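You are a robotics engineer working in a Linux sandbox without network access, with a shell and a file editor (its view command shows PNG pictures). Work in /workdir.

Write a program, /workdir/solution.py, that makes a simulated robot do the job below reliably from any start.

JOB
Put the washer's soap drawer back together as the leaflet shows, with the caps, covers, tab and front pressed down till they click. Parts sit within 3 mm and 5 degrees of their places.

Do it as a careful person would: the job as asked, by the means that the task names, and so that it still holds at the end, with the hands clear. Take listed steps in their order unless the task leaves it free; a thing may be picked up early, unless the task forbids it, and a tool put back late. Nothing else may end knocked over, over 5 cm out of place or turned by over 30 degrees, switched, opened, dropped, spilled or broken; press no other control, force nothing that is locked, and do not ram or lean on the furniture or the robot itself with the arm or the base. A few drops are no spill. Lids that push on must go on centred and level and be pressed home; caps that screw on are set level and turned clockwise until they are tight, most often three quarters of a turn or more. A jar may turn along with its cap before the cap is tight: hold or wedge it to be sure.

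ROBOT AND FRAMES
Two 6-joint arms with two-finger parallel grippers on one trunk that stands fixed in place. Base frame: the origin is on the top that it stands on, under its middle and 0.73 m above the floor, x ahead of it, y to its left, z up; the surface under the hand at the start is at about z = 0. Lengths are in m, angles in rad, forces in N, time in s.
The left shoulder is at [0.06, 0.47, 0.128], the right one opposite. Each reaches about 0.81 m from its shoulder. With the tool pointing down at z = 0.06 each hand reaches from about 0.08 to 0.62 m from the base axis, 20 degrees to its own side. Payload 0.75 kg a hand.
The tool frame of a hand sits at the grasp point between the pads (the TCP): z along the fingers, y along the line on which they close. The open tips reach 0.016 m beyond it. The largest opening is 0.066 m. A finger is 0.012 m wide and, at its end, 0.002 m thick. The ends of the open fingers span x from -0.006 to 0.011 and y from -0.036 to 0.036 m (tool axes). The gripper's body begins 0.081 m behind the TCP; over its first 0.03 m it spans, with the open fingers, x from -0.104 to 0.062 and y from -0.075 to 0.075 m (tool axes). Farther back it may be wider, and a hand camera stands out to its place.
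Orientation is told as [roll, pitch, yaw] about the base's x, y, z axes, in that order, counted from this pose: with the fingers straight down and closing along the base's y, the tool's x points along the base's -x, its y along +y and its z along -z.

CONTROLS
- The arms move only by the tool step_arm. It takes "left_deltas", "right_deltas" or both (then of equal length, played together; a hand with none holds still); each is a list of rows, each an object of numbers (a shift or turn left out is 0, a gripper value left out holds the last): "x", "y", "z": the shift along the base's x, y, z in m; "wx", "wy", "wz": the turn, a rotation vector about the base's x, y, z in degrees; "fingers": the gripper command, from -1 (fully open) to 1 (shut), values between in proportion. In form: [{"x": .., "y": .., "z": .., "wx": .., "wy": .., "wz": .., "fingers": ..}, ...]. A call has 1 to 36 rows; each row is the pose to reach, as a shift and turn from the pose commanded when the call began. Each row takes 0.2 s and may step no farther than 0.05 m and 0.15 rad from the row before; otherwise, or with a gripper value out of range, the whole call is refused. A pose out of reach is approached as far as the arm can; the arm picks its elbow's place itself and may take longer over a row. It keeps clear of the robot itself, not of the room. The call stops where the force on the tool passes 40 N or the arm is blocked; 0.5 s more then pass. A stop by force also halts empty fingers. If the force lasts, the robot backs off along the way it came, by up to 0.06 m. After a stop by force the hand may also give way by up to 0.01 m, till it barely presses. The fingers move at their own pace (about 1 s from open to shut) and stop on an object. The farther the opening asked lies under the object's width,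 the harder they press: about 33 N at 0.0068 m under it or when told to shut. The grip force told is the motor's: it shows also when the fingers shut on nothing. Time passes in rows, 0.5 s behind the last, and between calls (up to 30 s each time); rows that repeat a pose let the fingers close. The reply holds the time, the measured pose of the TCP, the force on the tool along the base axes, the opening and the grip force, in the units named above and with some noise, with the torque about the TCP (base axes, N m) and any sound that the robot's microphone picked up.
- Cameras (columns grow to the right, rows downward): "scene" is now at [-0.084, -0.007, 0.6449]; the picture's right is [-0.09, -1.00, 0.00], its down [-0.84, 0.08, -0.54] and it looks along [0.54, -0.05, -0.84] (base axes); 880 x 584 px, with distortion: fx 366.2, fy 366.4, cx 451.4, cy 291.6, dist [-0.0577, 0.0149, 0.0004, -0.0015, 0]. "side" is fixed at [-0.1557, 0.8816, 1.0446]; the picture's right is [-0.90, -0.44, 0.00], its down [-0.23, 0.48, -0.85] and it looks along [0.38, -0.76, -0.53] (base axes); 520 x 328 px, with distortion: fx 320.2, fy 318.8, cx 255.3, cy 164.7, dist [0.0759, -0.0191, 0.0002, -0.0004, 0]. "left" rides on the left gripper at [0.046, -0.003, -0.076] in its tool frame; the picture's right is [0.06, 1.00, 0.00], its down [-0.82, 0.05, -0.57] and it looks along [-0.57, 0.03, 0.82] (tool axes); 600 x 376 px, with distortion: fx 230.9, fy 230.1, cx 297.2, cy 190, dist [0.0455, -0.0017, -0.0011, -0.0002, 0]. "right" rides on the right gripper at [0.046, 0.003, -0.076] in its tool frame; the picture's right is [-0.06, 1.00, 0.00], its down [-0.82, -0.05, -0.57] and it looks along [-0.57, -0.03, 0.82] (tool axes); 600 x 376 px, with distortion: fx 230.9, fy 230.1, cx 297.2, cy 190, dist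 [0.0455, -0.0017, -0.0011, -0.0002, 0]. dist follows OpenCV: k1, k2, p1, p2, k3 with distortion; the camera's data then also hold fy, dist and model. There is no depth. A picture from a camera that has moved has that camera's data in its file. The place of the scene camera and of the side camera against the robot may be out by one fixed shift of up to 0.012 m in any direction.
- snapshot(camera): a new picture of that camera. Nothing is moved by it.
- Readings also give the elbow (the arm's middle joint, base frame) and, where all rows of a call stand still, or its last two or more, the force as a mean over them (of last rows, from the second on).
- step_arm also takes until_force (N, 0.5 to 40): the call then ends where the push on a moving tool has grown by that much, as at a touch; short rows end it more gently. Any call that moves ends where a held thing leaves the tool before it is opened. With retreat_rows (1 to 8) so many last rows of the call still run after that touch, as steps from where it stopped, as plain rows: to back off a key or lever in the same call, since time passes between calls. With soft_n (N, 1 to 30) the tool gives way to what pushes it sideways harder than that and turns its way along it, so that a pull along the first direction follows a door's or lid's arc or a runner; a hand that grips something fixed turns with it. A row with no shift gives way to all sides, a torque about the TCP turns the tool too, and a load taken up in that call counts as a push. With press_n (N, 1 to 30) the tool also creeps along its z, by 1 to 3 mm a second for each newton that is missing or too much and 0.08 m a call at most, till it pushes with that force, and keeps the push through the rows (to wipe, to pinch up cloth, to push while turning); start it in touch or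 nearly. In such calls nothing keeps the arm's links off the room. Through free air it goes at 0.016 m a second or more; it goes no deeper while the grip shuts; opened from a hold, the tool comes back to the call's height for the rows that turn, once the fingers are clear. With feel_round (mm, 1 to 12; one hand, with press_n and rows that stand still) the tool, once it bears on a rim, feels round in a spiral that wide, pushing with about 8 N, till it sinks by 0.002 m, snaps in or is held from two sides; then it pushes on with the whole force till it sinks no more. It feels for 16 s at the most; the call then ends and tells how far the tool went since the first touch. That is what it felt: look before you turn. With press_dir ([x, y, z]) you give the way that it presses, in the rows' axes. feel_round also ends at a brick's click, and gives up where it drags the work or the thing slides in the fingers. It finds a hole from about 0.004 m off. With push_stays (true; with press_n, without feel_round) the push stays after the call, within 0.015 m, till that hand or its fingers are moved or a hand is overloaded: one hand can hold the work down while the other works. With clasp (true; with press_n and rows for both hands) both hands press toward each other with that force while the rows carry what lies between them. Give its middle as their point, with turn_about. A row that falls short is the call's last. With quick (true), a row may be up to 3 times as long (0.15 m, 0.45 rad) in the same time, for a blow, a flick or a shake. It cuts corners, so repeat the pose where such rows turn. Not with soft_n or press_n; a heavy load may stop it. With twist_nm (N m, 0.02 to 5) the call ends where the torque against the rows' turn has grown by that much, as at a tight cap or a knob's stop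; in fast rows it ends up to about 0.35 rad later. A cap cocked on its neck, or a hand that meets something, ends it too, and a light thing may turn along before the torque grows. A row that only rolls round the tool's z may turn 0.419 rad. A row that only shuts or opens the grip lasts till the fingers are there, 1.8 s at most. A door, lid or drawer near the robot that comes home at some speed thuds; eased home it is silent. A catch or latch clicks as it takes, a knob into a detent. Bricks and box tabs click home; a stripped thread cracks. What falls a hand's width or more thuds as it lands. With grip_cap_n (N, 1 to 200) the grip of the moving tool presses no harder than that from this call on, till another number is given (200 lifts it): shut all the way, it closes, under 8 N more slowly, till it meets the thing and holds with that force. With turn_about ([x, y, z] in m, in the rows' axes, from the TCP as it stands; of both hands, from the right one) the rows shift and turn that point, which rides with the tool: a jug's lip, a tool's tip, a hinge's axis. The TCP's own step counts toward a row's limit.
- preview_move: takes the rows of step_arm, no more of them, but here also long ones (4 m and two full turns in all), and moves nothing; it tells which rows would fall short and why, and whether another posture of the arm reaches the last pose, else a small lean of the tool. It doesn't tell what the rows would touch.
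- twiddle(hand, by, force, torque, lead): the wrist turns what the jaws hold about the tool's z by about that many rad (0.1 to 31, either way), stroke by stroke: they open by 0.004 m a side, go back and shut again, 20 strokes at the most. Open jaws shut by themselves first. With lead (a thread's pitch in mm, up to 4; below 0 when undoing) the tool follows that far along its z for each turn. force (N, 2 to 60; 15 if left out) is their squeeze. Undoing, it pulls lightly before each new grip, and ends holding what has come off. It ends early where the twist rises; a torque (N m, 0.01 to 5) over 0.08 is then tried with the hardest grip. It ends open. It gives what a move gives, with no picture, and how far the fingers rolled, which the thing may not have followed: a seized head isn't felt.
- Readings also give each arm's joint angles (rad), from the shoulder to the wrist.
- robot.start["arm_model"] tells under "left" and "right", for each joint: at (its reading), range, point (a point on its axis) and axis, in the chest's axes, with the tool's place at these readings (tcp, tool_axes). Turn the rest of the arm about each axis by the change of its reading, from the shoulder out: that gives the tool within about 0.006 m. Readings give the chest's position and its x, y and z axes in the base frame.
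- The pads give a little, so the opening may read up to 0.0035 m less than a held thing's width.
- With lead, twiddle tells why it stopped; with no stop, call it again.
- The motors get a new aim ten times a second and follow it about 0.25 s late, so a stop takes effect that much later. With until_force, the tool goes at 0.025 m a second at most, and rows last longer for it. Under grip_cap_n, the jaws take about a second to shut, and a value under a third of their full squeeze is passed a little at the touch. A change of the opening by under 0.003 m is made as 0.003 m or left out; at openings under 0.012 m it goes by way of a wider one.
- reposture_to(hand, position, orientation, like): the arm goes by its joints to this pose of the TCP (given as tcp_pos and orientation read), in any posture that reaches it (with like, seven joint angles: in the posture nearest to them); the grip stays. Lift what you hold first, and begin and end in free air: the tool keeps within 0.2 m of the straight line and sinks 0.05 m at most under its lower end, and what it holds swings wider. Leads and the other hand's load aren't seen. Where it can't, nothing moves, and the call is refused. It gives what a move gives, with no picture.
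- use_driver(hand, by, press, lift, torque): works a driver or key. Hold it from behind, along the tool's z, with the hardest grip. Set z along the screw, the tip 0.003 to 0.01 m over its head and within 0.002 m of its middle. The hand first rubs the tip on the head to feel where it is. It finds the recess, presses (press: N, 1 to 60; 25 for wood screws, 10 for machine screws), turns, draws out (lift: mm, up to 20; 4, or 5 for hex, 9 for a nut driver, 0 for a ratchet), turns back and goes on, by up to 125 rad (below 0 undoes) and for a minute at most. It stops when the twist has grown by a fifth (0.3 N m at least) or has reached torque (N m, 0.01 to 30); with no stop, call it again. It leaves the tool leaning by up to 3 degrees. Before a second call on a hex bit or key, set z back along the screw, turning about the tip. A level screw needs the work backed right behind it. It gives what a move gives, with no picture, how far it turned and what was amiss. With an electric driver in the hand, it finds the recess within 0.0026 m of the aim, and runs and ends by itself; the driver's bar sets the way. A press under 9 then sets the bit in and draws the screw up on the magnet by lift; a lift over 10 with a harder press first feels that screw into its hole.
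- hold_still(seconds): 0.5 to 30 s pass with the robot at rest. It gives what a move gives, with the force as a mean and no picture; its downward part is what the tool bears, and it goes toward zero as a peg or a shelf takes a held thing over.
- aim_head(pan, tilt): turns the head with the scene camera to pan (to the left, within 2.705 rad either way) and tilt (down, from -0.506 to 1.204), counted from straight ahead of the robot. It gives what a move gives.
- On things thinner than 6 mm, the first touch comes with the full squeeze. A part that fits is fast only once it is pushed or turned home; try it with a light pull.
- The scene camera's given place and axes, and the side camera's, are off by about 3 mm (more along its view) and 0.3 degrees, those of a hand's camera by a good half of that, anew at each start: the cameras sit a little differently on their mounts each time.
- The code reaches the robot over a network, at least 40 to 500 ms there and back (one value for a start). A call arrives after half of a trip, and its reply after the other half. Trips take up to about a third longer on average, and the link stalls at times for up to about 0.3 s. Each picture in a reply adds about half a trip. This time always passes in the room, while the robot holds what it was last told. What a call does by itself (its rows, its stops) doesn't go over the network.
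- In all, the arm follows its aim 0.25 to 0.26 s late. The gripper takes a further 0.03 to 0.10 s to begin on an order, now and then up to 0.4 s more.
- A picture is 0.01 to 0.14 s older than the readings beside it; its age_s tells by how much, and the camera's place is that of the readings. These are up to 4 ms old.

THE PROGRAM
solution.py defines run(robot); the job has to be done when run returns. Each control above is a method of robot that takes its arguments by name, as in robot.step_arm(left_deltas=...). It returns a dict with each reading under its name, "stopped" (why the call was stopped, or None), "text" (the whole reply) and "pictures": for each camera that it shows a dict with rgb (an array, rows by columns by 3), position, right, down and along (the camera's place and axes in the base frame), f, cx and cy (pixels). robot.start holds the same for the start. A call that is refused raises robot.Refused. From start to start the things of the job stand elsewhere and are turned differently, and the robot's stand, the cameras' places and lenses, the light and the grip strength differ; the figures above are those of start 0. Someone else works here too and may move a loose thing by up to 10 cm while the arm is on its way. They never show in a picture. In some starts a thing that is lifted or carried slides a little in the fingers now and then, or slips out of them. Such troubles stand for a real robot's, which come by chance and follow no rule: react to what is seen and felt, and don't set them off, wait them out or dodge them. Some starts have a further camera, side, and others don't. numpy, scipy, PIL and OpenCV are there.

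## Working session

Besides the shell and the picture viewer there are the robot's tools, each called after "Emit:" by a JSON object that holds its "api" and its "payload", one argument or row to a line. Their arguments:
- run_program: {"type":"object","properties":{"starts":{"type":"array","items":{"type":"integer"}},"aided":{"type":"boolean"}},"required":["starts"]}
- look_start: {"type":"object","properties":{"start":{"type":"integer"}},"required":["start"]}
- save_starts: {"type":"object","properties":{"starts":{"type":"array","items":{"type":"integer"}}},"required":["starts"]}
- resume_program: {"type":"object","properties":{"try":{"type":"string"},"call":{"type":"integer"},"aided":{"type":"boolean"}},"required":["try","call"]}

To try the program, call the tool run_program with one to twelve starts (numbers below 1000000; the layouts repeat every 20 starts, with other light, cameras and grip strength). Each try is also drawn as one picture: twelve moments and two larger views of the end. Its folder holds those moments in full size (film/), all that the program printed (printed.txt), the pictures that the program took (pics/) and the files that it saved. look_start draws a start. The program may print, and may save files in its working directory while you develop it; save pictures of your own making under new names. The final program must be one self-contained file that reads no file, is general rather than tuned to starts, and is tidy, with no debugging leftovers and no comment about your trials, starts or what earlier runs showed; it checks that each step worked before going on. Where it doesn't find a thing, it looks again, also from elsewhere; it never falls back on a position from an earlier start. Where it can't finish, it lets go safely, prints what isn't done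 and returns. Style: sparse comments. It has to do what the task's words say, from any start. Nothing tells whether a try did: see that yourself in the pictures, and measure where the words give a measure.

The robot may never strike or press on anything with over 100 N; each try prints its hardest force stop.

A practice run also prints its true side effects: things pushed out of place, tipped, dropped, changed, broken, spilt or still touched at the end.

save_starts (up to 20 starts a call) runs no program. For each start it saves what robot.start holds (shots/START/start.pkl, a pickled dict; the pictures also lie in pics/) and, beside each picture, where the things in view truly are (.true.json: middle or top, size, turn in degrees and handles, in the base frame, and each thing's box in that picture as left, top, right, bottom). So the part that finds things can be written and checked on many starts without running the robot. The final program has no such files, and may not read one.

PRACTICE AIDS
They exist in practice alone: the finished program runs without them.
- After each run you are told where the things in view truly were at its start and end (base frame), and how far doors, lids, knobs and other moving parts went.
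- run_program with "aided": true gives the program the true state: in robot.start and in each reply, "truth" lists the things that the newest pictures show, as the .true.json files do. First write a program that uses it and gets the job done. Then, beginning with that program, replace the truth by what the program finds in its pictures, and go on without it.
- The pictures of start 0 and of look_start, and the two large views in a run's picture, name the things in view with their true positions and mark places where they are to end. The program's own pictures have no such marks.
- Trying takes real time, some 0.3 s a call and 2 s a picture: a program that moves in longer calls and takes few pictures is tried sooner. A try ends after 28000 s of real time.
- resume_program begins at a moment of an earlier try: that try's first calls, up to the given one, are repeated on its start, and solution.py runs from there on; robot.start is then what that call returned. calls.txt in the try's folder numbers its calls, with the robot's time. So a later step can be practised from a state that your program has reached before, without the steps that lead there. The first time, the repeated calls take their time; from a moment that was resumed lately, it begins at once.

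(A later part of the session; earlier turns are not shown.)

```bash
cd /workdir; cat dev/src/6_*.py dev/src/7_*.py
```

```text
# ---------------------------------------------------------------- the filter

SWAY = variances(0.35, 0.1)
GOOD, FAIR = 0.68, 0.52  # the share of its edges that a thing must show: anywhere, and in its known place


def doubt(thing, T, shift, angle, pivot=None):
    """Covariance of a thing at pose T that may be off by so many mm and degrees."""
    cov = spread(T, apply(T, thing.shape.centre) if pivot is None else pivot, shift, angle)
    if thing.round:
        cov[5], cov[:, 5] = 0, 0
    return cov + variances(0.001, 0.001)


def sliding(thing):
    """How a held thing can slide between the fingers."""
    return doubt(thing, thing.T, (3, 0.1, 3), (0.2 if thing.holder.grip.square else 8, 8, 0.2), PAD)


class Head:
    name = "scene"

    def __init__(self):
        self.errors, self.span, self.balance, self.given, self.view = np.zeros(6), None, None, None, None

    def camera(self):
        return self.given @ twist(self.errors)


class World:
    """A Kalman filter over the errors of the arms and cameras and the poses of all things."""

    def __init__(self, robot):
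        self.robot, self.head = robot, Head()
        self.arms = [Arm(robot, "left", 1), Arm(robot, "right", -1)]
        self.tub, self.leaflet, self.parts = make_things()
        self.things = [self.tub, self.leaflet] + self.parts
        arm = block_diag(np.diag([0.025, 0.02, 0.02, 0.05, 0.05, 0.06]) ** 2, variances(1.5, 0.2), SWAY)
        blocks = [arm, arm, variances(7, 0.35)] + [np.eye(6)] * len(self.things)
        self.P, first = block_diag(*blocks), 0
        for item, block in zip(self.arms + [self.head] + self.things, blocks):
            item.span, first = slice(first, first + len(block)), first + len(block)

    def other(self, arm):
        return self.arms[arm is self.arms[0]]

    def around(self, thing):
        """The other things whose places are known, except those that sit in it."""
        return [t for t in self.things if t.T is not None and t is not thing and not (t.home and thing in (self.tub, t.host))]

    def screens(self, thing):
        return [(t.shape, t.place()) for t in self.around(thing)]

    def rows(self, item, first=0):
        return np.eye(len(self.P))[item.span][first:first + 6]

    def tool_rows(self, arm):
        """How the tool's pose, in its own axes, depends on the state."""
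        T, J, _ = arm.forward(arm.q + arm.errors[:6])
        return block_diag(T[:3, :3].T, T[:3, :3].T) @ J @ self.rows(arm) + self.rows(arm, 12)

    def camera_rows(self, eye):
        if eye is self.head:
            return self.rows(eye)
        return adjoint(inv(eye.mount)) @ self.tool_rows(eye) + self.rows(eye, 6)

    def pose_rows(self, item):
        if item in self.arms:
            return self.tool_rows(item)
        return self.rows(item) + (adjoint(inv(item.T)) @ self.pose_rows(item.holder) if item.holder else 0)

    def learn(self, H, S, miss, left=0):
        """Takes in a measurement that depends on the state by H; its covariance shrinks from S to left."""
        gain = np.linalg.solve(S, H @ self.P).T
        change = gain @ miss
        self.P -= gain @ (S - left) @ gain.T
        self.P = (self.P + self.P.T) / 2
        for item in self.arms + [self.head]:
            item.errors += change[item.span]
        for arm in self.arms:
            joints = slice(arm.span.start, arm.span.start + 6)
            self.P[joints, joints] += np.eye(6) * (0.05 * norm(change[joints])) ** 2
        for item in self.things:
            if item.T is not None:
                item.T = item.T @ twist(change[item.span])

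    def loosen(self, thing, cov):
        self.P[thing.span, thing.span] += cov

    def reset(self, thing, T, shift, angle, holder=None):
        thing.T, thing.holder = T, holder
        self.P[thing.span], self.P[:, thing.span] = 0, 0
        self.loosen(thing, doubt(thing, thing.place(), shift, angle))

    def rename(self, thing, T):
        """Swaps a thing's pose for T, which looks alike."""
        F, change = np.eye(len(self.P)), inv(thing.place()) @ T
        F[thing.span, thing.span] = adjoint(inv(change))
        self.P, thing.T = F @ self.P @ F.T, thing.T @ change

    def rebase(self, thing, holder):
        """Hands a thing's pose over to a holder, or back to the base frame."""
        T, rows = thing.place(), self.pose_rows(thing)
        if holder:
            T = inv(holder.place()) @ T
            rows = rows - adjoint(inv(T)) @ self.pose_rows(holder)
        F = np.eye(len(self.P))
        F[thing.span] = rows
        self.P, thing.T, thing.holder = F @ self.P @ F.T, T, holder
        for arm in self.arms:
            arm.held = next((t for t in self.parts if t.holder is arm), None)

    def clasp(self, thing, move):
        """Hands a thing over to the fingers, which centre it and set it square."""
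        self.rebase(thing, move.arm)
        self.loosen(thing, doubt(thing, thing.T, (0.7, 2, 0.7), (4, 1.5, 4), PAD))
        move.arm.grip, held = move.grip, [1, 3, 5]
        miss = -twist_of(pose(-PAD) @ thing.T @ inv(move.hold) @ pose(PAD))
        H = (adjoint(pose(-PAD) @ thing.T) @ self.rows(thing))[held]
        self.learn(H, H @ self.P @ H.T + variances(0.3, (0.5, 0, 0.3))[held][:, held], miss[held])

    def wedge(self, thing, move):
        """Notes how a scooped thing has tipped about its edge on the lower finger; the opening tells how far."""
        arm = move.arm
        side, tipping = -np.sign(arm.tool()[2, 1]), np.interp(arm.width, (0.014, 0.019, 0.032), (45, 25, 0)) * DEG
        edge = np.array([0, side * arm.width / 2, 0.005])
        thing.T = pose(edge, turn(-side * tipping * X)) @ pose((0, -side * 0.0165, -0.005)) @ move.hold
        thing.holder, arm.held, arm.grip = arm, thing, move.grip
        self.P[thing.span], self.P[:, thing.span] = 0, 0
        self.loosen(thing, doubt(thing, thing.T, (3, 1, 3), (8, 4, 1), edge))

    def forget(self, thing):
        if thing.T is not None:
            self.rebase(thing, None)
            thing.last_seen, thing.former, thing.T = thing.middle(), thing.T, None
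        thing.inspected = False

    def accept(self, thing):
        """Notes that a part is home, where it hides some of its hosts."""
        thing.home, host, at = True, thing.host, thing.seat[:3, 3]
        self.rebase(thing, host)
        while host:
            host.looks = host.looks.with_solid(thing.shape, at)
            host, at = host.host, at + host.seat[:3, 3]

    def snap(self, eye):
        picture = self.robot.snapshot(camera=eye.name)["pictures"][eye.name]
        if eye is self.head:
            eye.given = camera_pose(picture)
        else:
            eye.q = eye.inverse(camera_pose(picture) @ inv(eye.mount), eye.q)
        for arm in self.arms:
            keep, sway = np.exp(-norm(arm.q - arm.seen_at) / 0.6), slice(arm.span.stop - 6, arm.span.stop)
            arm.errors[12:] *= keep
            self.P[sway] *= keep
            self.P[:, sway] *= keep
            self.P[sway, sway] += (1 - keep ** 2) * SWAY
            arm.seen_at = arm.q
        view = eye.view = View(picture, eye.camera(), 1.0 if eye.balance is None else eye.balance)
        for arm in self.arms:
            for solid in hand_solids(arm.width)[:4 if arm is eye else None]:
                view.cover(apply(arm.tool(), solid))
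        return view

    def balance(self, eye, view):
        """Takes a camera's colour cast from the tub's grey."""
        inside = np.random.default_rng(0).uniform((-0.1, -0.09, 0.058), (0.11, 0.09, 0.058), (600, 3))
        uv = view.pixels(apply(self.tub.T, inside))
        colours = view.image[view.index(uv[view.sees(uv)])]
        colours = colours[(colours.max(1) < 245) & (colours.min(1) > 50)]
        if len(colours) > 100:
            eye.balance = np.median(colours.mean(1, keepdims=True) / colours, axis=0)

    def track(self, eye, thing):
        """Fits a thing where it should be in the last picture, or near there if it has shifted, and learns from that."""
        view, T, others = eye.view, thing.place(), self.screens(thing)
        view.T = eye.camera()
        C = inv(view.T) @ T
        H = self.pose_rows(thing) - adjoint(inv(C)) @ self.camera_rows(eye)
        blur = 0.0008 * norm(apply(C, thing.shape.centre))
        S = H @ self.P @ H.T + doubt(thing, T, blur / MM, 2 * blur / max(thing.shape.size) / DEG)
        found, least = fit(view, thing.looks, T, S, others), 150 if thing is self.tub else 15
        fair, ahead = (FAIR - 0.06, 1) if thing.shape.hue else (FAIR, 4)
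        if thing.holder is None or thing.holder in self.arms:
            jump = sliding(thing) if thing.holder else doubt(thing, T, (5, 5, 1), (1, 1, 4))
            wide = fit(view, thing.looks, T, S + jump, others)
            if wide.support > 1.1 * found.support + ahead and wide.share > fair + 0.15 and wide.count > least:
                found, S = wide, S + jump
                self.loosen(thing, jump)
        if found.share < fair or found.count <= least:
            return False
        self.learn(H, S, twist_of(inv(T) @ found.T), found.cov)
        view.T = eye.camera()
        if thing is self.tub and eye.balance is None:
            self.balance(eye, view)
        return True

    def look(self, eye, things):
        """Takes a picture and gives those of the things that it shows."""
        self.snap(eye)
        return [thing for thing in things if thing.T is not None and self.track(eye, thing)]

    def rate(self, eye, thing, T, tilt):
        """Fits a thing near a guess; the head's last picture has a say in what a hand's camera sees."""
        others = self.screens(thing)
        found = fit(eye.view, thing.looks, T, doubt(thing, T, 4, (tilt, tilt, 5)), others)
        if eye is not self.head and found.share > FAIR:
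            second = fit(self.head.view, thing.looks, found.T, doubt(thing, found.T, 4, 1), others)
            if second.count > 25:
                found.share = (found.share + second.share) / 2
        found.score = max(found.score, 0) * found.share ** 4
        return found

    def find(self, eye, thing, within=9):
        """Searches the last picture for a thing, however it lies, within a distance of its last place."""
        for each in (eye, self.head):
            each.view.T = each.camera()
        near, shape = thing.middle(), thing.looks
        rivals = [t for t in self.around(thing) if not shape.hue or shape.hue == t.shape.hue or t is self.leaflet]

        def vacant(P, margin):
            ok = np.ones(len(P), bool)
            for rival in rivals:
                Q = apply(inv(rival.place()), P) - rival.shape.centre
                if rival is self.leaflet:
                    Q[:, 0] = np.minimum(Q[:, 0], 0)
                ok &= (abs(Q) - rival.shape.size / 2).max(1) > margin
            return ok

        def on_table(P):
            return (abs(P[:, :2] - (0.38, 0)) < (0.34, 0.6)).all(1) & (norm((P - near)[:, :2]) < within) & vacant(P, 0.004)

        def over_tub(P):
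            return on_table(P) & (abs(apply(inv(self.tub.T), P))[:, :2] < (0.13, 0.11)).all(1)

        def possible(T):
            points = apply(T, shape.points[::3])
            return on_table(apply(T, [shape.centre]))[0] and vacant(points, -0.006).mean() > 0.93 and points[:, 2].min() > -0.012

        rests = sorted([*thing.stands, *thing.lies], key=lambda R: -R[2, 2])
        rounds = [(rests[:1], 0.005, on_table), (rests[1:], 0.005, on_table)] + [(rests, 0.062, over_tub)] * bool(thing.host)
        best = Fit(None)
        if thing.host and thing.host.T is not None and norm((thing.goal()[:3, 3] - near)[:2]) < 0.06:
            found = self.rate(eye, thing, thing.goal(), 1)
            best = found if thing.is_seated(found.T) else best
        for n, (turns, level, where) in enumerate(rounds):
            for T in search(eye.view, shape, turns, level, where) + [thing.former] * (n == 0 and thing.former is not None):
                found = self.rate(eye, thing, T, 1.5 if n == 0 and T[2, 2] > 0.99 else 6)
                if found.score > best.score and possible(found.T):
                    best = found
            if best.share > 0.8 and (n or eye is self.head and best.share > 0.85 and not thing.round):
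                break
        if best.share < GOOD:
            return False
        if thing is self.tub:
            foot = eye.view.on_plane(eye.view.pixels(apply(best.T, 0.05 * Z)), 0.05)[0] * (1, 1, 0)
            self.reset(thing, pose(foot, turn(yaw_of(best.T) * Z)), (20, 20, 0.3), (0.05, 0.05, 3))
        else:
            self.reset(thing, best.T, (8, 8, 4), (1, 1, 5) if best.T[2, 2] > 0.997 else (3, 3, 5))
        thing.inspected, thing.top_known = eye is not self.head, not thing.round
        self.track(eye, thing)
        return True

    def check_top(self, view, cap):
        """Tells a cap's shut end from its open one, if the view shows either well."""
        T, radius, height = cap.place(), cap.shape.rods[0, 2], cap.shape.rods[0, 4]
        eye, a = apply(inv(T), view.T[:3, 3]), np.linspace(0, 2 * np.pi, 24, endpoint=False)
        end = height * Z * (eye[2] > height / 2)
        rings = np.array([0.15, 0.35, 0.72])[:, None, None] * radius * np.c_[np.cos(a), np.sin(a), 0 * a]
        uv = view.pixels(apply(T, end + rings))
        if abs(unit(eye - end)[2]) > 0.6 and view.sees(uv).all():
            shade = view.sample(uv).mean(2)
            hollow = shade[:2].mean() < 0.85 * np.median(shade[2])
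            if hollow == end.any():
                self.rename(cap, T @ pose(height * Z, turn(np.pi * Y)))
            cap.top_known = True

    def clearance(self, P, *but):
        """The least distance of points from the things that stand about, if it is small."""
        least = 0.06
        for thing in self.things:
            if thing.T is not None and thing.holder not in self.arms and thing not in but:
                Q = apply(inv(thing.place()), P)
                Q = Q[(abs(Q - thing.shape.centre) - thing.shape.size / 2).max(1) < least]
                least = min(least, thing.shape.distance(Q).min()) if len(Q) else least
        return least

    def arm_gap(self, arm, T, other_T=None):
        other = self.other(arm)
        (a, ra), (b, rb) = arm.spheres(T), other.spheres(other.tool() if other_T is None else other_T)
        return (norm(a[:, None] - b) - ra[:, None] - rb).min()


# ---------------------------------------------------------------- plans

SPARE = [(0.17, -0.015), (0.17, -0.09), (0.17, 0.06), (0.15, -0.16), (0.15, 0.13), (0.13, -0.23), (0.13, 0.2)]


def ways_to_hold(thing):
    """The thing's poses in the tool's frame, with their grips and costs."""
    ways = []
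    for grip, side, tilt in itertools.product(thing.grips, (1, -1)[thing.round:], range(-176, 180, 8)):
        y = side * grip.axis
        z = turn(tilt * DEG * y) @ unit(y * y[2] - Z)
        R = np.c_[np.cross(y, z), y, z]
        for shallow in (0, 0.003)[:1 + grip.square]:
            tool = backed(pose(grip.point - R @ PAD, R), shallow)
            if thing.shape.distance(apply(tool, np.vstack(hand_solids(grip.width + 0.005)))).min() > 0.001:
                ways.append((inv(tool), grip, grip.cost + shallow / 0.002))
    return ways


class Move:
    """An arm takes a thing at pose start, holds it at pose hold in its tool frame, and brings it to goal."""

    def __init__(self, arm, hold, grip, start, goal, seats):
        self.arm, self.hold, self.grip, self.start, self.goal, self.seats = arm, hold, grip, start, goal, seats


class Planner:
    def __init__(self, world):
        self.world, self.holds, self.misses = world, {}, []

    @staticmethod
    def strain(arm, T):
        """How awkward tool poses are."""
        (yaw, ahead), stretch = arm.heading(T), arm.stretch(T)
        cost = (lean(T) / (20 * DEG)) ** 2 + 0.4 * ((yaw - ahead) / (90 * DEG)) ** 2 + 0.4 * (stretch > 0.57)
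        return np.where((lean(T) < 62 * DEG) & (0.22 < stretch) & (stretch < REACH) & (abs(yaw - ahead) < 2.8), cost, np.inf)

    def fits(self, arm, T, width, floor, rise, thing, margin=0.0015):
        """Whether the arm has room with its tool at T and on its way there, and can rise from there."""
        hand = np.vstack(hand_solids(width))
        if apply(T, hand)[:, 2].min() < floor + margin or arm.stretch(shifted(T, rise * Z)) > REACH:
            return False
        if any(self.world.clearance(apply(backed(T, back), hand), thing) < margin for back in (0, 0.015, 0.03)):
            return False
        return self.world.clearance(arm.links(T), thing) > LINK and arm.can_reach(T) and arm.can_reach(shifted(T, rise * Z))

    def spare_places(self, thing, R):
        """Free places for a thing turned by R on the table before the tub."""
        for spot in SPARE:
            T = pose((*spot, 0) - R @ thing.shape.centre, R)
            T = shifted(T, -thing.lowest(T) * Z)
            P = apply(T, thing.shape.points[::3])
            if self.world.clearance(P, thing) > 0.02 and norm(P[:, :2]).min() > 0.085:
                yield T

    def plan(self, thing):
        """The first of the easiest moves that bring a thing to its seat, if need be by way of rests on the table."""
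        arms, held = self.world.arms, thing.holder
        if thing not in self.holds:
            self.holds[thing] = ways_to_hold(thing)
        holds = ([(thing.T, held.grip, 0)] if held else []) + self.holds[thing]
        turns = [turn(yaw * DEG * Z) @ R for R in thing.stands for yaw in range(0, 45 if thing.round and R[2, 2] > 0.9 else 360, 45)]
        rests = [T for R in turns for T in itertools.islice(self.spare_places(thing, R), 2)]
        stances = np.array([thing.spun(T) for T in [thing.place()] + rests + [thing.goal()]])
        tools = stances[:, None] @ np.array([inv(hold[0]) for hold in holds])[:, None]
        cost = np.stack([self.strain(arm, tools) for arm in arms], 1)  # by stance, arm, hold and spin
        checked, last = np.zeros(cost.shape, bool), len(stances) - 1
        for miss in self.misses:
            cost[0] += 3 * (abs(tools[0] - miss) * (1, 1, 1, 15) < 0.3).all((-2, -1))
        if held:
            cost[0], checked[0] = np.inf, True
            cost[0, arms.index(held), 0, 0] = 0
        ends = np.arange(last + 1) == last if thing.top_known else np.r_[False, stances[1:-1, 0, 2, 2] > 0.9, False]

        def holds_up(n, a, h, s):
            if not checked[n, a, h, s]:
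                T, checked[n, a, h, s] = stances[n, s], True
                rise = max(thing.travel + 0.012, 0.08 - T[2, 3]) if n == last else 0.04
                margin = 0.0015 if holds[h][1].square and not (held and h == 0) else -0.001
                if not self.fits(arms[a], tools[n, h, s], holds[h][1].opening, thing.lowest(T), rise, thing, margin):
                    cost[n, a, h, s] = np.inf
            return np.isfinite(cost[n, a, h, s])

        while True:
            path = cheapest_path(cost, np.array([hold[2] for hold in holds]) + 1.5, ends)
            if not path:
                raise Trouble(f"no hand can bring the {thing.name} from where it is to its place")
            if all([holds_up(*grasp) for grasp in path]):
                (_, a, h, s), (n, _, _, t) = path[:2]
                return Move(arms[a], *holds[h][:2], stances[0, s], stances[n, t], n == last)

    def viewpoints(self, arm, point, distances, cost):
        """Tool poses from which the hand's camera looks at a point, best first; cost rates yaw, tilt and distance."""
        options = itertools.product(np.arange(-180, 180, 15) * DEG, np.arange(0, 50, 12) * DEG, distances)
        for yaw, tilt, distance in sorted(options, key=lambda option: cost(*option)):
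            T = pointing((0, 0, 0), yaw, tilt)
            T = shifted(T, point - apply(T, arm.mount[:3, 3] + distance * turn(-19 * DEG * Y) @ Z))
            if arm.stretch(T) < 0.575 and apply(T, HAND)[:, 2].min() > 0.06 and self.room(arm, T, HAND) > 0.025:
                if arm.can_reach(T):
                    yield T

    def over(self, arm, point, distance, yaw=0.0, tilt=0.0):
        return next(self.viewpoints(arm, point, distance + np.array([0, 0.03, 0.06, 0.1]),
                                    lambda y, t, d: 1 - np.cos(y - yaw) + 3 * (t - tilt) ** 2 + 6 * d), None)

    def beside(self, arm, point, worker_poses):
        """The way to a view across that of the working hand."""
        across = self.world.other(arm).heading(worker_poses[0])[0]
        views = self.viewpoints(arm, point, (0.15, 0.175, 0.2, 0.23, 0.27),
                                lambda y, t, d: 2 * np.cos(y - across) ** 2 + 4 * (t - 0.6) ** 2 + 12 * d)
        views = (T for T in views if all(self.world.arm_gap(arm, T, other) > 0.022 for other in worker_poses))
        return next(filter(None, (self.route(arm, T, OPEN) for T in itertools.islice(views, 25))), None)

    def fingertip(self, thing):
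        """The arm and tool pose that put shut fingers on a part's button from above."""
        options = []
        for arm, yaw, tilt in itertools.product(self.world.arms, range(-180, 180, 15), (0, 8, 16, 24)):
            T = pointing((0, 0, 0), yaw * DEG, tilt * DEG)
            T = shifted(T, apply(thing.place(), thing.button) - apply(T, TIP))
            options.append((self.strain(arm, T) + tilt / 8, len(options), arm, T))
        for _, _, arm, T in sorted(options):
            if self.fits(arm, shifted(T, 0.003 * Z), 0, 0, 0.025, thing):
                return arm, T
        raise Trouble("no hand has room to press")

    def room(self, arm, T, load):
        """How far the arm and the points load of its tool keep from all things, and above the mats."""
        P = apply(T, load)
        return min(self.world.clearance(P), P[:, 2].min() - 0.018, self.world.clearance(arm.links(T)) - LINK + 0.015)

    def route(self, arm, B, width):
        """Poses that lead to B, rising as far as is needed to clear all things; None if there is no such way."""
        A, load = arm.tool(), np.vstack(hand_solids(width))
        if arm.held:
            load = np.vstack([load, apply(arm.held.T, arm.held.shape.points[::5])])
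        gap = min(0.015, self.world.arm_gap(arm, A) - 0.005)
        low, high = sorted((A[2, 3], B[2, 3]))
        least = 0.125 if not arm.held and norm(A[:2, 3] - B[:2, 3]) > 0.06 else 0
        for top in np.r_[max(low, least), np.arange(max(high, least), 0.36, 0.015)]:
            up, over = (shifted(T, max(top - T[2, 3], 0) * Z) for T in (A, B))
            n = int(norm(A[:3, 3] - B[:3, 3]) / 0.012 + abs(arm.heading(A)[0] - arm.heading(B)[0]) / 0.12) + 3
            if all(self.room(arm, T, load) > 0.012 for T in arm.between(up, over, np.linspace(0, 1, n))):
                legs = [(P, Q) for P, Q in ((A, up), (up, over), (over, B)) if abs(P - Q).max() > 1e-6]
                poses = [T for P, Q in legs for T in arm.line(P, Q, 0.025 if Q is B and P[2, 3] > B[2, 3] else 0.04)]
                return poses + [B] * (not poses) if all(self.world.arm_gap(arm, T) > gap for T in poses) else None


def cheapest_path(cost, hold_cost, ends):
    """The grasps (stance, arm, hold, spin), taking and leaving in turn, that lead from stance 0 to one of the ends."""
    least, to_go = cost.min(3), np.where(ends, 0, np.inf)
    for _ in range(5):
        arriving = least + to_go[:, None, None]
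        arriving[0] = np.inf
        leaving = 0.5 * least + hold_cost + arriving.min(0)
        to_go = np.where(ends, 0, leaving.min((1, 2)))
    path, here = [], 0
    while np.isfinite(to_go[0]) and not ends[here]:
        a, h = np.unravel_index(leaving[here].argmin(), leaving[here].shape)
        there = arriving[:, a, h].argmin()
        path += [(n, a, h, cost[n, a, h].argmin()) for n in (here, there)]
        here = there
    return path
```

```bash
cd /workdir; cat dev/src/8_*.py; cat dev/debug.py dev/drop.py dev/x30.py dev/all.py
```

```text
# ---------------------------------------------------------------- the job

class Job:
    def __init__(self, robot):
        self.robot, self.world = robot, World(robot)
        self.planner, self.arms, self.tub = Planner(self.world), self.world.arms, self.world.tub
        self.mishaps, self.gaze = (Trouble, robot.Refused), None

    def travel(self, arm, T, width=None):
        other, span = self.world.other(arm), max(width or 0, arm.width)
        poses = self.planner.route(arm, T, span)
        if not poses and not other.held and T is not arm.rest:
            self.park(other)
            poses = self.planner.route(arm, T, span)
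        if not poses:
            raise Trouble(f"the {arm.name} hand finds no way")
        arm.follow(poses, width)

    def park(self, *arms):
        away = [arm for arm in arms if norm(arm.tool()[:3, 3] - arm.rest[:3, 3]) > 0.03]
        for arm in sorted(away, key=lambda a: not self.planner.route(a, a.rest, a.width)):
            self.travel(arm, arm.rest)

    def gazes(self):
        for gaze in ((-0.1, 0.95), (0.35, 1.05), (-0.55, 1.05)):
            if gaze != self.gaze:
                self.gaze = gaze
                self.robot.aim_head(pan=gaze[0], tilt=gaze[1])
            yield self.world.snap(self.world.head)

    def overview(self):
        """Looks from the head where the tub and the loose things are now."""
        world, head = self.world, self.world.head
        self.park(*self.arms)
        if not any(self.tub.T is not None and world.track(head, self.tub) or world.find(head, self.tub) for _ in self.gazes()):
            raise Trouble("the tub is not in sight")
        loose = sorted((t for t in world.things[1:] if not t.holder), key=lambda t: (t is not world.leaflet, not t.shape.hue))
        lost = [t for t in loose if t.T is None or not world.track(head, t)]
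        for thing in lost:
            world.forget(thing)
        for thing in lost:
            world.find(head, thing)

    def survey(self):
        """Finds all things, then learns each arm's errors from views of the tub."""
        for arm in self.arms:
            arm.move(arm.rest, OPEN)
        self.overview()
        for arm in self.arms:
            for yaw, tilt in ((50, 12), (0, 12), (85, 36)):
                T = self.planner.over(arm, apply(self.tub.T, (-0.03, 0, 0.05)), 0.2, -arm.side * yaw * DEG, tilt * DEG)
                if T is not None:
                    self.travel(arm, T)
                    if not self.world.look(arm, [self.tub]):
                        self.overview()
            self.park(arm)
        for thing in self.world.parts:
            if not thing.shape.hue and thing.T is not None and thing.T[2, 2] < 0.99:
                self.inspect(thing, thing.middle())

    def inspect(self, thing, spot, yaw=0, farther=0.0):
        """Searches for a thing with a hand's camera above a spot."""
        world, distance = self.world, 0.135 + 0.4 * max(thing.shape.size) + farther
        for arm in sorted(self.arms, key=lambda a: norm(spot - a.shoulder)):
            T = self.planner.over(arm, spot, distance, arm.side * yaw * DEG)
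            if T is not None:
                self.travel(arm, T, OPEN)
                world.look(arm, [self.tub])
                world.forget(thing)
                thing.last_seen = spot
                return world.find(arm, thing, distance)
        return False

    def locate(self, thing):
        """Finds how a thing lies: where the head sees it, else with the hands all over the table."""
        world = self.world
        for _ in range(2):
            self.overview()
            if any(self.inspect(thing, thing.middle(), yaw) for yaw in (0, -80)):
                return
        self.park(*self.arms)
        if any(world.find(world.head, thing) and self.inspect(thing, thing.middle()) for _ in self.gazes()):
            return
        for x, y in itertools.product((0.42, 0.2), (-0.1, -0.35, 0.15)):
            if self.inspect(thing, np.array([x, y, 0]), 0, 0.08) and self.inspect(thing, thing.middle()):
                return
        raise Trouble(f"the {thing.name} is not in sight")

    def approach(self, thing):
        """Plans a move and brings its hand before the thing, until the hand's camera bears the plan out."""
        world = self.world
        for _ in range(4):
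            move = self.planner.plan(thing)
            arm, before, settled = move.arm, backed(move.start @ inv(move.hold), 0.055), thing.top_known
            world.rename(thing, move.start)
            self.travel(arm, arm.between(before, before, [1])[0], OPEN)
            if not world.look(arm, [thing]):
                break
            if not settled:
                world.check_top(arm.view, thing)
            if thing.is_near(thing.place(), move.start, 12, 10) and settled == thing.top_known:
                world.rename(thing, thing.spun_like(thing.place(), move.start))
                return move
        self.planner.misses.append(move.start @ inv(move.hold))
        raise Trouble(f"the {thing.name} is not where it was seen")

    def pick(self, thing, move):
        world, arm = self.world, move.arm
        before = backed(thing.place() @ inv(move.hold), 0.024)
        self.planner.misses.append(thing.place() @ inv(move.hold))
        arm.move(before, move.grip.opening, 0.02)
        arm.settle(before, 0.0015)
        if not world.look(arm, [thing]):
            raise Trouble(f"the {thing.name} is gone")
        grasp = thing.place() @ inv(move.hold)
        if norm(backed(grasp, 0.024)[:3, 3] - arm.tool()[:3, 3]) > 0.003:
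            arm.settle(backed(grasp, 0.024), 0.0015)
        arm.slide(apply(grasp, PAD) - apply(arm.tool(), PAD))
        arm.check_free()
        arm.settle(grasp, 0.0014)
        if move.grip.square:
            arm.set_fingers(0)
            if not -0.0045 < arm.width - move.grip.width < 0.003:
                raise Trouble(f"the hand missed the {thing.name}")
            world.clasp(thing, move)
            arm.slipped = False
            arm.slide(0.04 * Z)
        else:
            self.scoop(thing, move)
        self.planner.misses.pop()

    def scoop(self, thing, move):
        """Slides the lower fingertip along the table under a thing's edge, grips it and lifts it."""
        arm = move.arm
        arm.clicked = False
        arm.lower(0.008, 3)
        arm.ease()
        arm.slide(0.011 * unit(arm.tool()[:3, 2] * (1, 1, 0)), 0.003)
        arm.set_fingers(0)
        arm.slipped = False
        arm.slide(0.09 * Z, 0.006)
        if arm.width < 0.012:
            raise Trouble(f"the hand missed the {thing.name}")
        self.world.wedge(thing, move)

    def check_hold(self, thing):
        """Looks how a thing sits in the fingers, as it may have slid; false if it shows that it sits otherwise."""
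        arm = thing.holder
        if arm.slipped or arm.width < 0.005:
            raise Trouble(f"the {thing.name} has slipped out")
        view = self.world.snap(arm)
        if len(trace(view, thing.shape, thing.place())[0]) < 22:
            return True
        for _ in range(3):
            if self.world.track(arm, thing):
                return True
            self.world.loosen(thing, 1.5 * sliding(thing))
        return False

    def let_go(self, thing):
        arm = thing.holder
        self.world.rebase(thing, None)
        self.world.loosen(thing, doubt(thing, thing.T, 1, 2))
        arm.ease()
        arm.set_fingers(min(arm.width + 0.012, OPEN))
        arm.draw_back(-0.045 * arm.tool()[:3, 2])

    def set_down(self, thing, goal):
        world, arm = self.world, thing.holder
        self.travel(arm, shifted(goal @ inv(thing.T), 0.03 * Z))
        self.check_hold(thing)
        arm.move(shifted(goal @ inv(thing.T), 0.01 * Z), step=0.015)
        arm.clicked = False
        arm.lower(thing.lowest(thing.place()) + 0.01, 4)
        self.let_go(thing)
        T = pose(thing.T[:3, 3], righting(thing.T[:3, :3] @ goal[2, :3], Z) @ thing.T[:3, :3])
        world.reset(thing, shifted(T, -thing.lowest(T) * Z), (2, 2, 0.3), (0.3, 0.3, 3))

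    def put_away(self, thing):
        """Lays a thing on the table just as it is held."""
        self.set_down(thing, next(self.planner.spare_places(thing, thing.place()[:3, :3]), thing.place()))
        self.world.forget(thing)

    def line_up(self, thing, move):
        """Looks at a held part and the tub with both hands' cameras."""
        world, arm = self.world, move.arm
        world.loosen(self.tub, doubt(self.tub, self.tub.T, (0.2, 0.2, 0), (0, 0, 0.1)))
        things = list(dict.fromkeys([self.tub, thing.host, thing]))
        seen = [t for eye in (world.other(arm), arm) for t in world.look(eye, things)]
        if self.tub not in seen:
            self.back_off()
            self.overview()
            raise Trouble("the tub had been moved")
        if thing not in seen or not thing.is_near(thing.T, move.hold, 4, 7):
            raise Trouble(f"the {thing.name} has slid in the fingers")

    def insert(self, thing, move):
        """Lines a held part up over its seat, lowers it and presses it home."""
        world, arm, watcher = self.world, move.arm, self.world.other(move.arm)
        spin = thing.spun_like(np.eye(4), inv(thing.goal()) @ move.goal)

        def tool_at(height):
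            return thing.goal() @ pose(height * Z) @ spin @ inv(thing.T)

        def height():
            return (inv(thing.goal()) @ thing.place())[2, 3]

        near, foot, down = thing.travel + 0.007, thing.T[:3, 3], unit(0.1 * self.tub.T[:3, 0] - Z)
        self.travel(arm, tool_at(max(near + 0.005, 0.07 - thing.goal()[2, 3])))
        way = self.planner.beside(watcher, apply(thing.goal(), (near + 0.01) * Z), (arm.tool(), tool_at(0)))
        if way:
            watcher.follow(way, OPEN)
        self.line_up(thing, move)
        for _ in range(3):
            aim = tool_at(near)
            arm.settle(aim, 0.0012, foot, down)
            self.line_up(thing, move)
            if norm(apply(aim, foot) - apply(tool_at(near), foot)) < 0.0015:
                break
        aside = min(thing.tries // 2, 2) * 0.0005 * turn(2.4 * thing.tries * Z) @ X
        thing.tries += 1
        arm.settle(shifted(tool_at(thing.travel + 0.003), aside), 0.0005, foot, down)
        arm.clicked, stiff = False, thing.button is not None and not thing.round
        arm.lower(height() + 0.005, 7)
        if stiff and height() < 0.5 * thing.travel:
            arm.lower(height() - 0.002, 12)
        if height() > max(0.004, 0.25 * thing.travel) and not arm.clicked:
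            raise Trouble(f"the {thing.name} did not go in")
        if stiff:
            arm.press(33)
        self.let_go(thing)
        world.reset(thing, thing.seat @ spin, (0.7, 0.7, 0.4), (0.3, 0.3, 0.8), thing.host)
        if thing.button is None:
            seen = [t for eye in (watcher, arm) for t in world.look(eye, [self.tub, thing])]
            self.confirm(thing, thing in seen and thing.is_seated(thing.place()))
        else:
            self.confirm(thing, arm.clicked or self.press(thing))

    def press(self, thing):
        """Presses a part down with shut fingers, and tells whether it clicked."""
        arm, T = self.planner.fingertip(thing)
        self.travel(arm, shifted(T, 0.02 * Z), 0)
        arm.settle(shifted(T, 0.005 * Z), 0.001, TIP, -Z)
        arm.clicked = False
        arm.lower(0.012, 7)
        arm.press(35)
        arm.draw_back(0.04 * Z)
        return arm.clicked

    def confirm(self, thing, home):
        if not home:
            raise Trouble(f"the {thing.name} does not sit right")
        self.world.accept(thing)

    def back_off(self):
        """Frees the hands after a mishap."""
        for arm in self.arms:
            if arm.held and (arm.slipped or arm.width < 0.005):
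                self.world.forget(arm.held)
            T, hand = arm.tool(), np.vstack(hand_solids(arm.width))
            if arm.held:
                arm.draw_back(max(0.085 - arm.held.lowest(arm.held.place()), 0.005) * Z)
            elif self.planner.room(arm, T, hand) < 0.012:
                if arm.width > 0.003:
                    arm.set_fingers(min(arm.width + 0.006, OPEN))
                arm.draw_back(-0.05 * T[:3, 2])

    def carry(self, thing):
        """Takes a held thing one move nearer to its place."""
        if not self.check_hold(thing):
            return self.put_away(thing)
        try:
            move = self.planner.plan(thing)
        except Trouble:
            return self.put_away(thing)
        if move.seats:
            self.insert(thing, move)
        else:
            self.set_down(thing, move.goal)

    def fit_part(self, thing):
        """Works on a part until it is home, finding it anew after each mishap."""
        self.planner.misses, pressed = [], False
        failure = Trouble(f"the {thing.name} could not be brought to its place")
        for _ in range(14):
            try:
                if thing.holder not in self.arms:
                    if not thing.inspected:
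                        self.locate(thing)
                    if thing.is_seated(thing.place()) and not pressed:
                        pressed = True
                        return self.confirm(thing, thing.button is None or self.press(thing))
                    self.pick(thing, self.approach(thing))
                self.carry(thing)
                if thing.home:
                    return
            except self.mishaps as mishap:
                failure = mishap
                self.back_off()
                if thing.holder not in self.arms:
                    self.world.forget(thing)
        raise failure

    def finish(self):
        """Lets go of everything and takes the hands clear."""
        for _ in range(3):
            try:
                for arm in self.arms:
                    if arm.held:
                        self.put_away(arm.held)
                return self.park(*self.arms)
            except self.mishaps:
                self.back_off()

    def run(self):
        try:
            self.survey()
            for thing in self.world.parts:
                self.fit_part(thing)
        except self.mishaps as mishap:
            print(f"Stopped: {mishap}.")
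        self.finish()
        undone = [thing.name for thing in self.world.parts if not thing.home]
        print(f"Not fitted: {', '.join(undone)}." if undone else "The soap drawer is together.")


def run(robot):
    Job(robot).run()

# ======================================================== development only
import pickle, time, traceback, sys
np.set_printoptions(precision=1, suppress=True, linewidth=220)
LOG = dict(calls=[], views=[])
CFG = {}
class Recorder:
    def __init__(s, robot): s.robot, s.start, s.Refused, s.truth, s.t = robot, robot.start, robot.Refused, {}, 0; s.note(robot.start)
    def note(s, r):
        s.t = r.get('t', s.t)
        if r.get('truth') and r.get('pictures'): s.truth = r['truth']
    def __getattr__(s, name):
        def call(**kw):
            r = getattr(s.robot, name)(**kw); s.note(r)
            LOG['calls'].append((name, kw, {k: ({c: {a: b for a, b in p.items() if a != 'rgb'} for c, p in v.items()} if k == 'pictures' else v) for k, v in r.items()}))
            extra = [l for l in r['text'].split('\n') if name != 'snapshot' and not l.startswith(('left_', 'right_', 'chest', 'head', 't:', 'stops so', 'truth')) and 'joints allow' not in l]
            if extra: say('  ROBOT', extra)
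            return r
        return call
DBG = []
def say(*a):
    DBG.append(' '.join(map(str, (f'[{len(LOG["calls"])} {REC.t:.0f}s]', *a))))
    if CFG.get('replay'): print(DBG[-1])
    else: open('debug.txt', 'a').write(DBG[-1] + '\n')
KEY = {'tub': 'tub', 'leaflet': 'leaflet', 'liquid': 'cup', 'release': 'tab', 'front': 'panel', 'short': 'short', 'right': 'gate', 'left': 'gate'}
def truth_err(w, thing):
    tub = [t for t in REC.truth if 'tub' in t['name']]
    c = [t for t in REC.truth if KEY.get(thing.name.split()[0], 'long' if 'cap' in thing.name else thing.name) in t['name']]
    if not c: return ''
    e = min((thing.middle() - t['centre'] for t in c), key=norm)
    return f'err {e * 1000}'
def rel(thing):
    if thing.host is None or thing.host.T is None or thing.T is None: return ''
    D = inv(thing.goal()) @ thing.place(); D = min(thing.spun(D), key=lambda T: norm(turn_of(T)))
    return f'seat {D[:3,3]*1000} {turn_of(D)/DEG}' if norm(D[:2, 3]) < 0.02 else f'at {thing.middle()*1000} up {thing.place()[2,2]:.2f} yaw {yaw_of(thing.place())/DEG:.0f}'
def wrap(cls, name, after=None, before=None):
    f = getattr(cls, name)
    def g(*a, **k):
        if before: before(*a, **k)
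        r = f(*a, **k)
        if after: after(r, *a, **k)
        return r
    setattr(cls, name, g)
_fit = fit; FITS = []
def fit(*a, **k):
    r = _fit(*a, **k); FITS.append(r); return r
def after_track(r, w, eye, thing):
    view = eye.view
    a, b = FITS[0], FITS[-1]
    sd = np.sqrt(np.diag(w.P)[thing.span])
    say(' ', 'track', eye.name, thing.name, 'ok' if r else 'FAIL', f'{a.count}/{a.share:.2f}/{a.support:.0f} {b.count}/{b.share:.2f}/{b.support:.0f}', 'JUMP' if b.support > 1.1 * a.support + (1 if thing.shape.hue else 4) and b.share > GOOD else '', rel(thing) if thing.host else thing.middle() * 1000, truth_err(w, thing))
    LOG['views'].append(dict(call=SNAP[0], cam=eye.name, T=view.T.copy(), thing=thing.name, ok=r, places={t.name: t.place() for t in w.things if t.T is not None}, hands=[(a.name, a.tool(), a.width) for a in w.arms], balance=eye.balance))
SNAP = [0]
def after_snap(r, w, eye): SNAP[0] = len(LOG['calls'])
wrap(World, 'track', after_track, lambda *a: FITS.clear()); wrap(World, 'snap', after_snap)
wrap(World, 'find', lambda r, w, eye, thing, within=None: say('  find', 'ok' if r else 'FAILED', eye.name, thing.name, *[f'{f.count}/{f.share:.2f}/{f.score:.0f}/{f.T[2,2]:.1f}' for f in sorted(RATES, key=lambda f: -f.score)[:4]], f'cpu {time.process_time():.0f}'), lambda *a: RATES.clear())
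RATES = []; wrap(World, 'rate', lambda r, *a: RATES.append(r))
def after_plan(m, p, thing):
    a, b = m.start @ inv(m.hold), m.goal @ inv(m.hold)
    say('PLAN', thing.name, m.arm.name, 'seat' if m.seats else 'table', 'held' if thing.holder else '', f'cost {lean(b)/DEG:.0f} pick yaw {m.arm.heading(a)[0]/DEG:.0f} lean {lean(a)/DEG:.0f}; goal yaw {m.arm.heading(b)[0]/DEG:.0f} lean {lean(b)/DEG:.0f} cpu {time.process_time():.0f}')
wrap(Planner, 'plan', after_plan)
def state(arm): return f'F {arm.force} w {arm.width*1000:.1f} ' + (rel(arm.held) if arm.held else f'tcp {arm.tool()[:3,3]*1000}')
def after_follow(r, arm, poses, width=None):
    T = arm.tool(); e = T[:3, 3] - poses[-1][:3, 3]
    say('    move', arm.name, len(poses), 'miss', e * 1000, f'{norm(turn_of(inv(T) @ poses[-1]))/DEG:.1f}deg', state(arm))
wrap(Arm, 'follow', after_follow)
N0 = [0]
def mark(*a, **k): N0[0] = len(LOG['calls'])
wrap(Arm, 'settle', lambda r, arm, T, tol, point=PAD, way=None: say('    settle', arm.name, len(LOG['calls']) - N0[0], 'miss', (apply(arm.tool(), point) - apply(T, point)) * 1000, f'{norm(turn_of(inv(arm.tool()) @ T))/DEG:.1f}deg', state(arm)), mark)
wrap(Arm, 'slide', lambda r, arm, d, step=0: say('    slide', arm.name, d * 1000, state(arm)))
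wrap(Arm, 'set_fingers', lambda r, arm, w: say('    fingers', arm.name, f'{w*1000:.0f} -> {arm.width*1000:.1f}'))
for n in ('pick', 'set_down', 'insert', 'press', 'inspect', 'confirm', 'put_away'):
    if hasattr(Job, n): wrap(Job, n, before=lambda j, thing, *a, n=n, **k: say(n.upper(), thing.name))
wrap(Job, 'overview', before=lambda j: say('OVERVIEW'))
wrap(World, 'accept', lambda r, w, t: say('HOME', t.name))
wrap(World, 'check_top', lambda r, w, v, t: say('NOTE top', t.top_known, f'{t.place()[2,2]:.1f}'))
wrap(Arm, 'press', lambda r, arm, most: say('    press', arm.name, len(LOG['calls']) - N0[0], [np.array(c[2][arm.name + '_contact_force']) for c in LOG['calls'][-3:-1] if c[0] == 'step_arm'], state(arm)), mark)
wrap(Trouble, '__init__', lambda r, s, *a: 'could not be brought' in a[0] or say('TROUBLE', *a))
def main(job): job.run()
def only(job, names):
    job.survey()
    for thing in job.world.parts:
        if any(n in thing.name for n in names):
            try: job.fit_part(thing)
            except job.mishaps:
                say('GAVE UP', thing.name); print('GAVE UP', thing.name); job.finish()
    job.finish()
def run(robot):
    global REC, JOB
    REC = Recorder(robot); LOG['start'] = robot.start
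    try:
        JOB = Job(REC); main(JOB)
    except Exception: say(traceback.format_exc()); print(traceback.format_exc()[-300:])
    finally:
        say('END cpu', time.process_time())
        if not CFG.get('replay'): pickle.dump(LOG, open('log.pkl', 'wb'))
# dev: let parts fall at a random point of a carry
DROP = dict(names=set(), rng=None)
_follow = Arm.follow
def follow(arm, poses, width=None):
    t = arm.held
    if t and t.name in DROP['names'] and len(poses) > 8 and DROP['rng'].random() < 0.7:
        DROP['names'].discard(t.name)
        _follow(arm, poses[:int(len(poses) * DROP['rng'].uniform(0.2, 1.05))], width)
        say('NOTE DROP', t.name, t.middle() * 1000)
        arm.set_fingers(arm.width + 0.008); arm.set_fingers(0); arm.slipped = True
        raise Trouble('dropped')
    _follow(arm, poses, width)
Arm.follow = follow
def with_drops(job, k=4):
    DROP['rng'] = rng = np.random.default_rng(int(abs(job.arms[0].q.sum()) * 1e7) % 2 ** 31)
    DROP['names'] = set(rng.choice([t.name for t in job.world.parts], k, replace=False))
    only(job, ['cap', 'cover', 'gate', 'cup', 'tab', 'panel'])
def main(job):
    T = REC.truth
    if any('panel' in t['name'] and t['centre'][2] < 0.02 for t in T) or not any('panel' in t['name'] for t in T): only(job, ['gate', 'cup', 'tab', 'panel'])
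    elif any('long' in t['name'] and t['centre'][2] < 0.022 for t in T): only(job, ['bleach cap', 'softener cap'])
    else: with_drops(job)
def main(job): only(job, ['cap','cover','gate','cup','tab','panel'])
```

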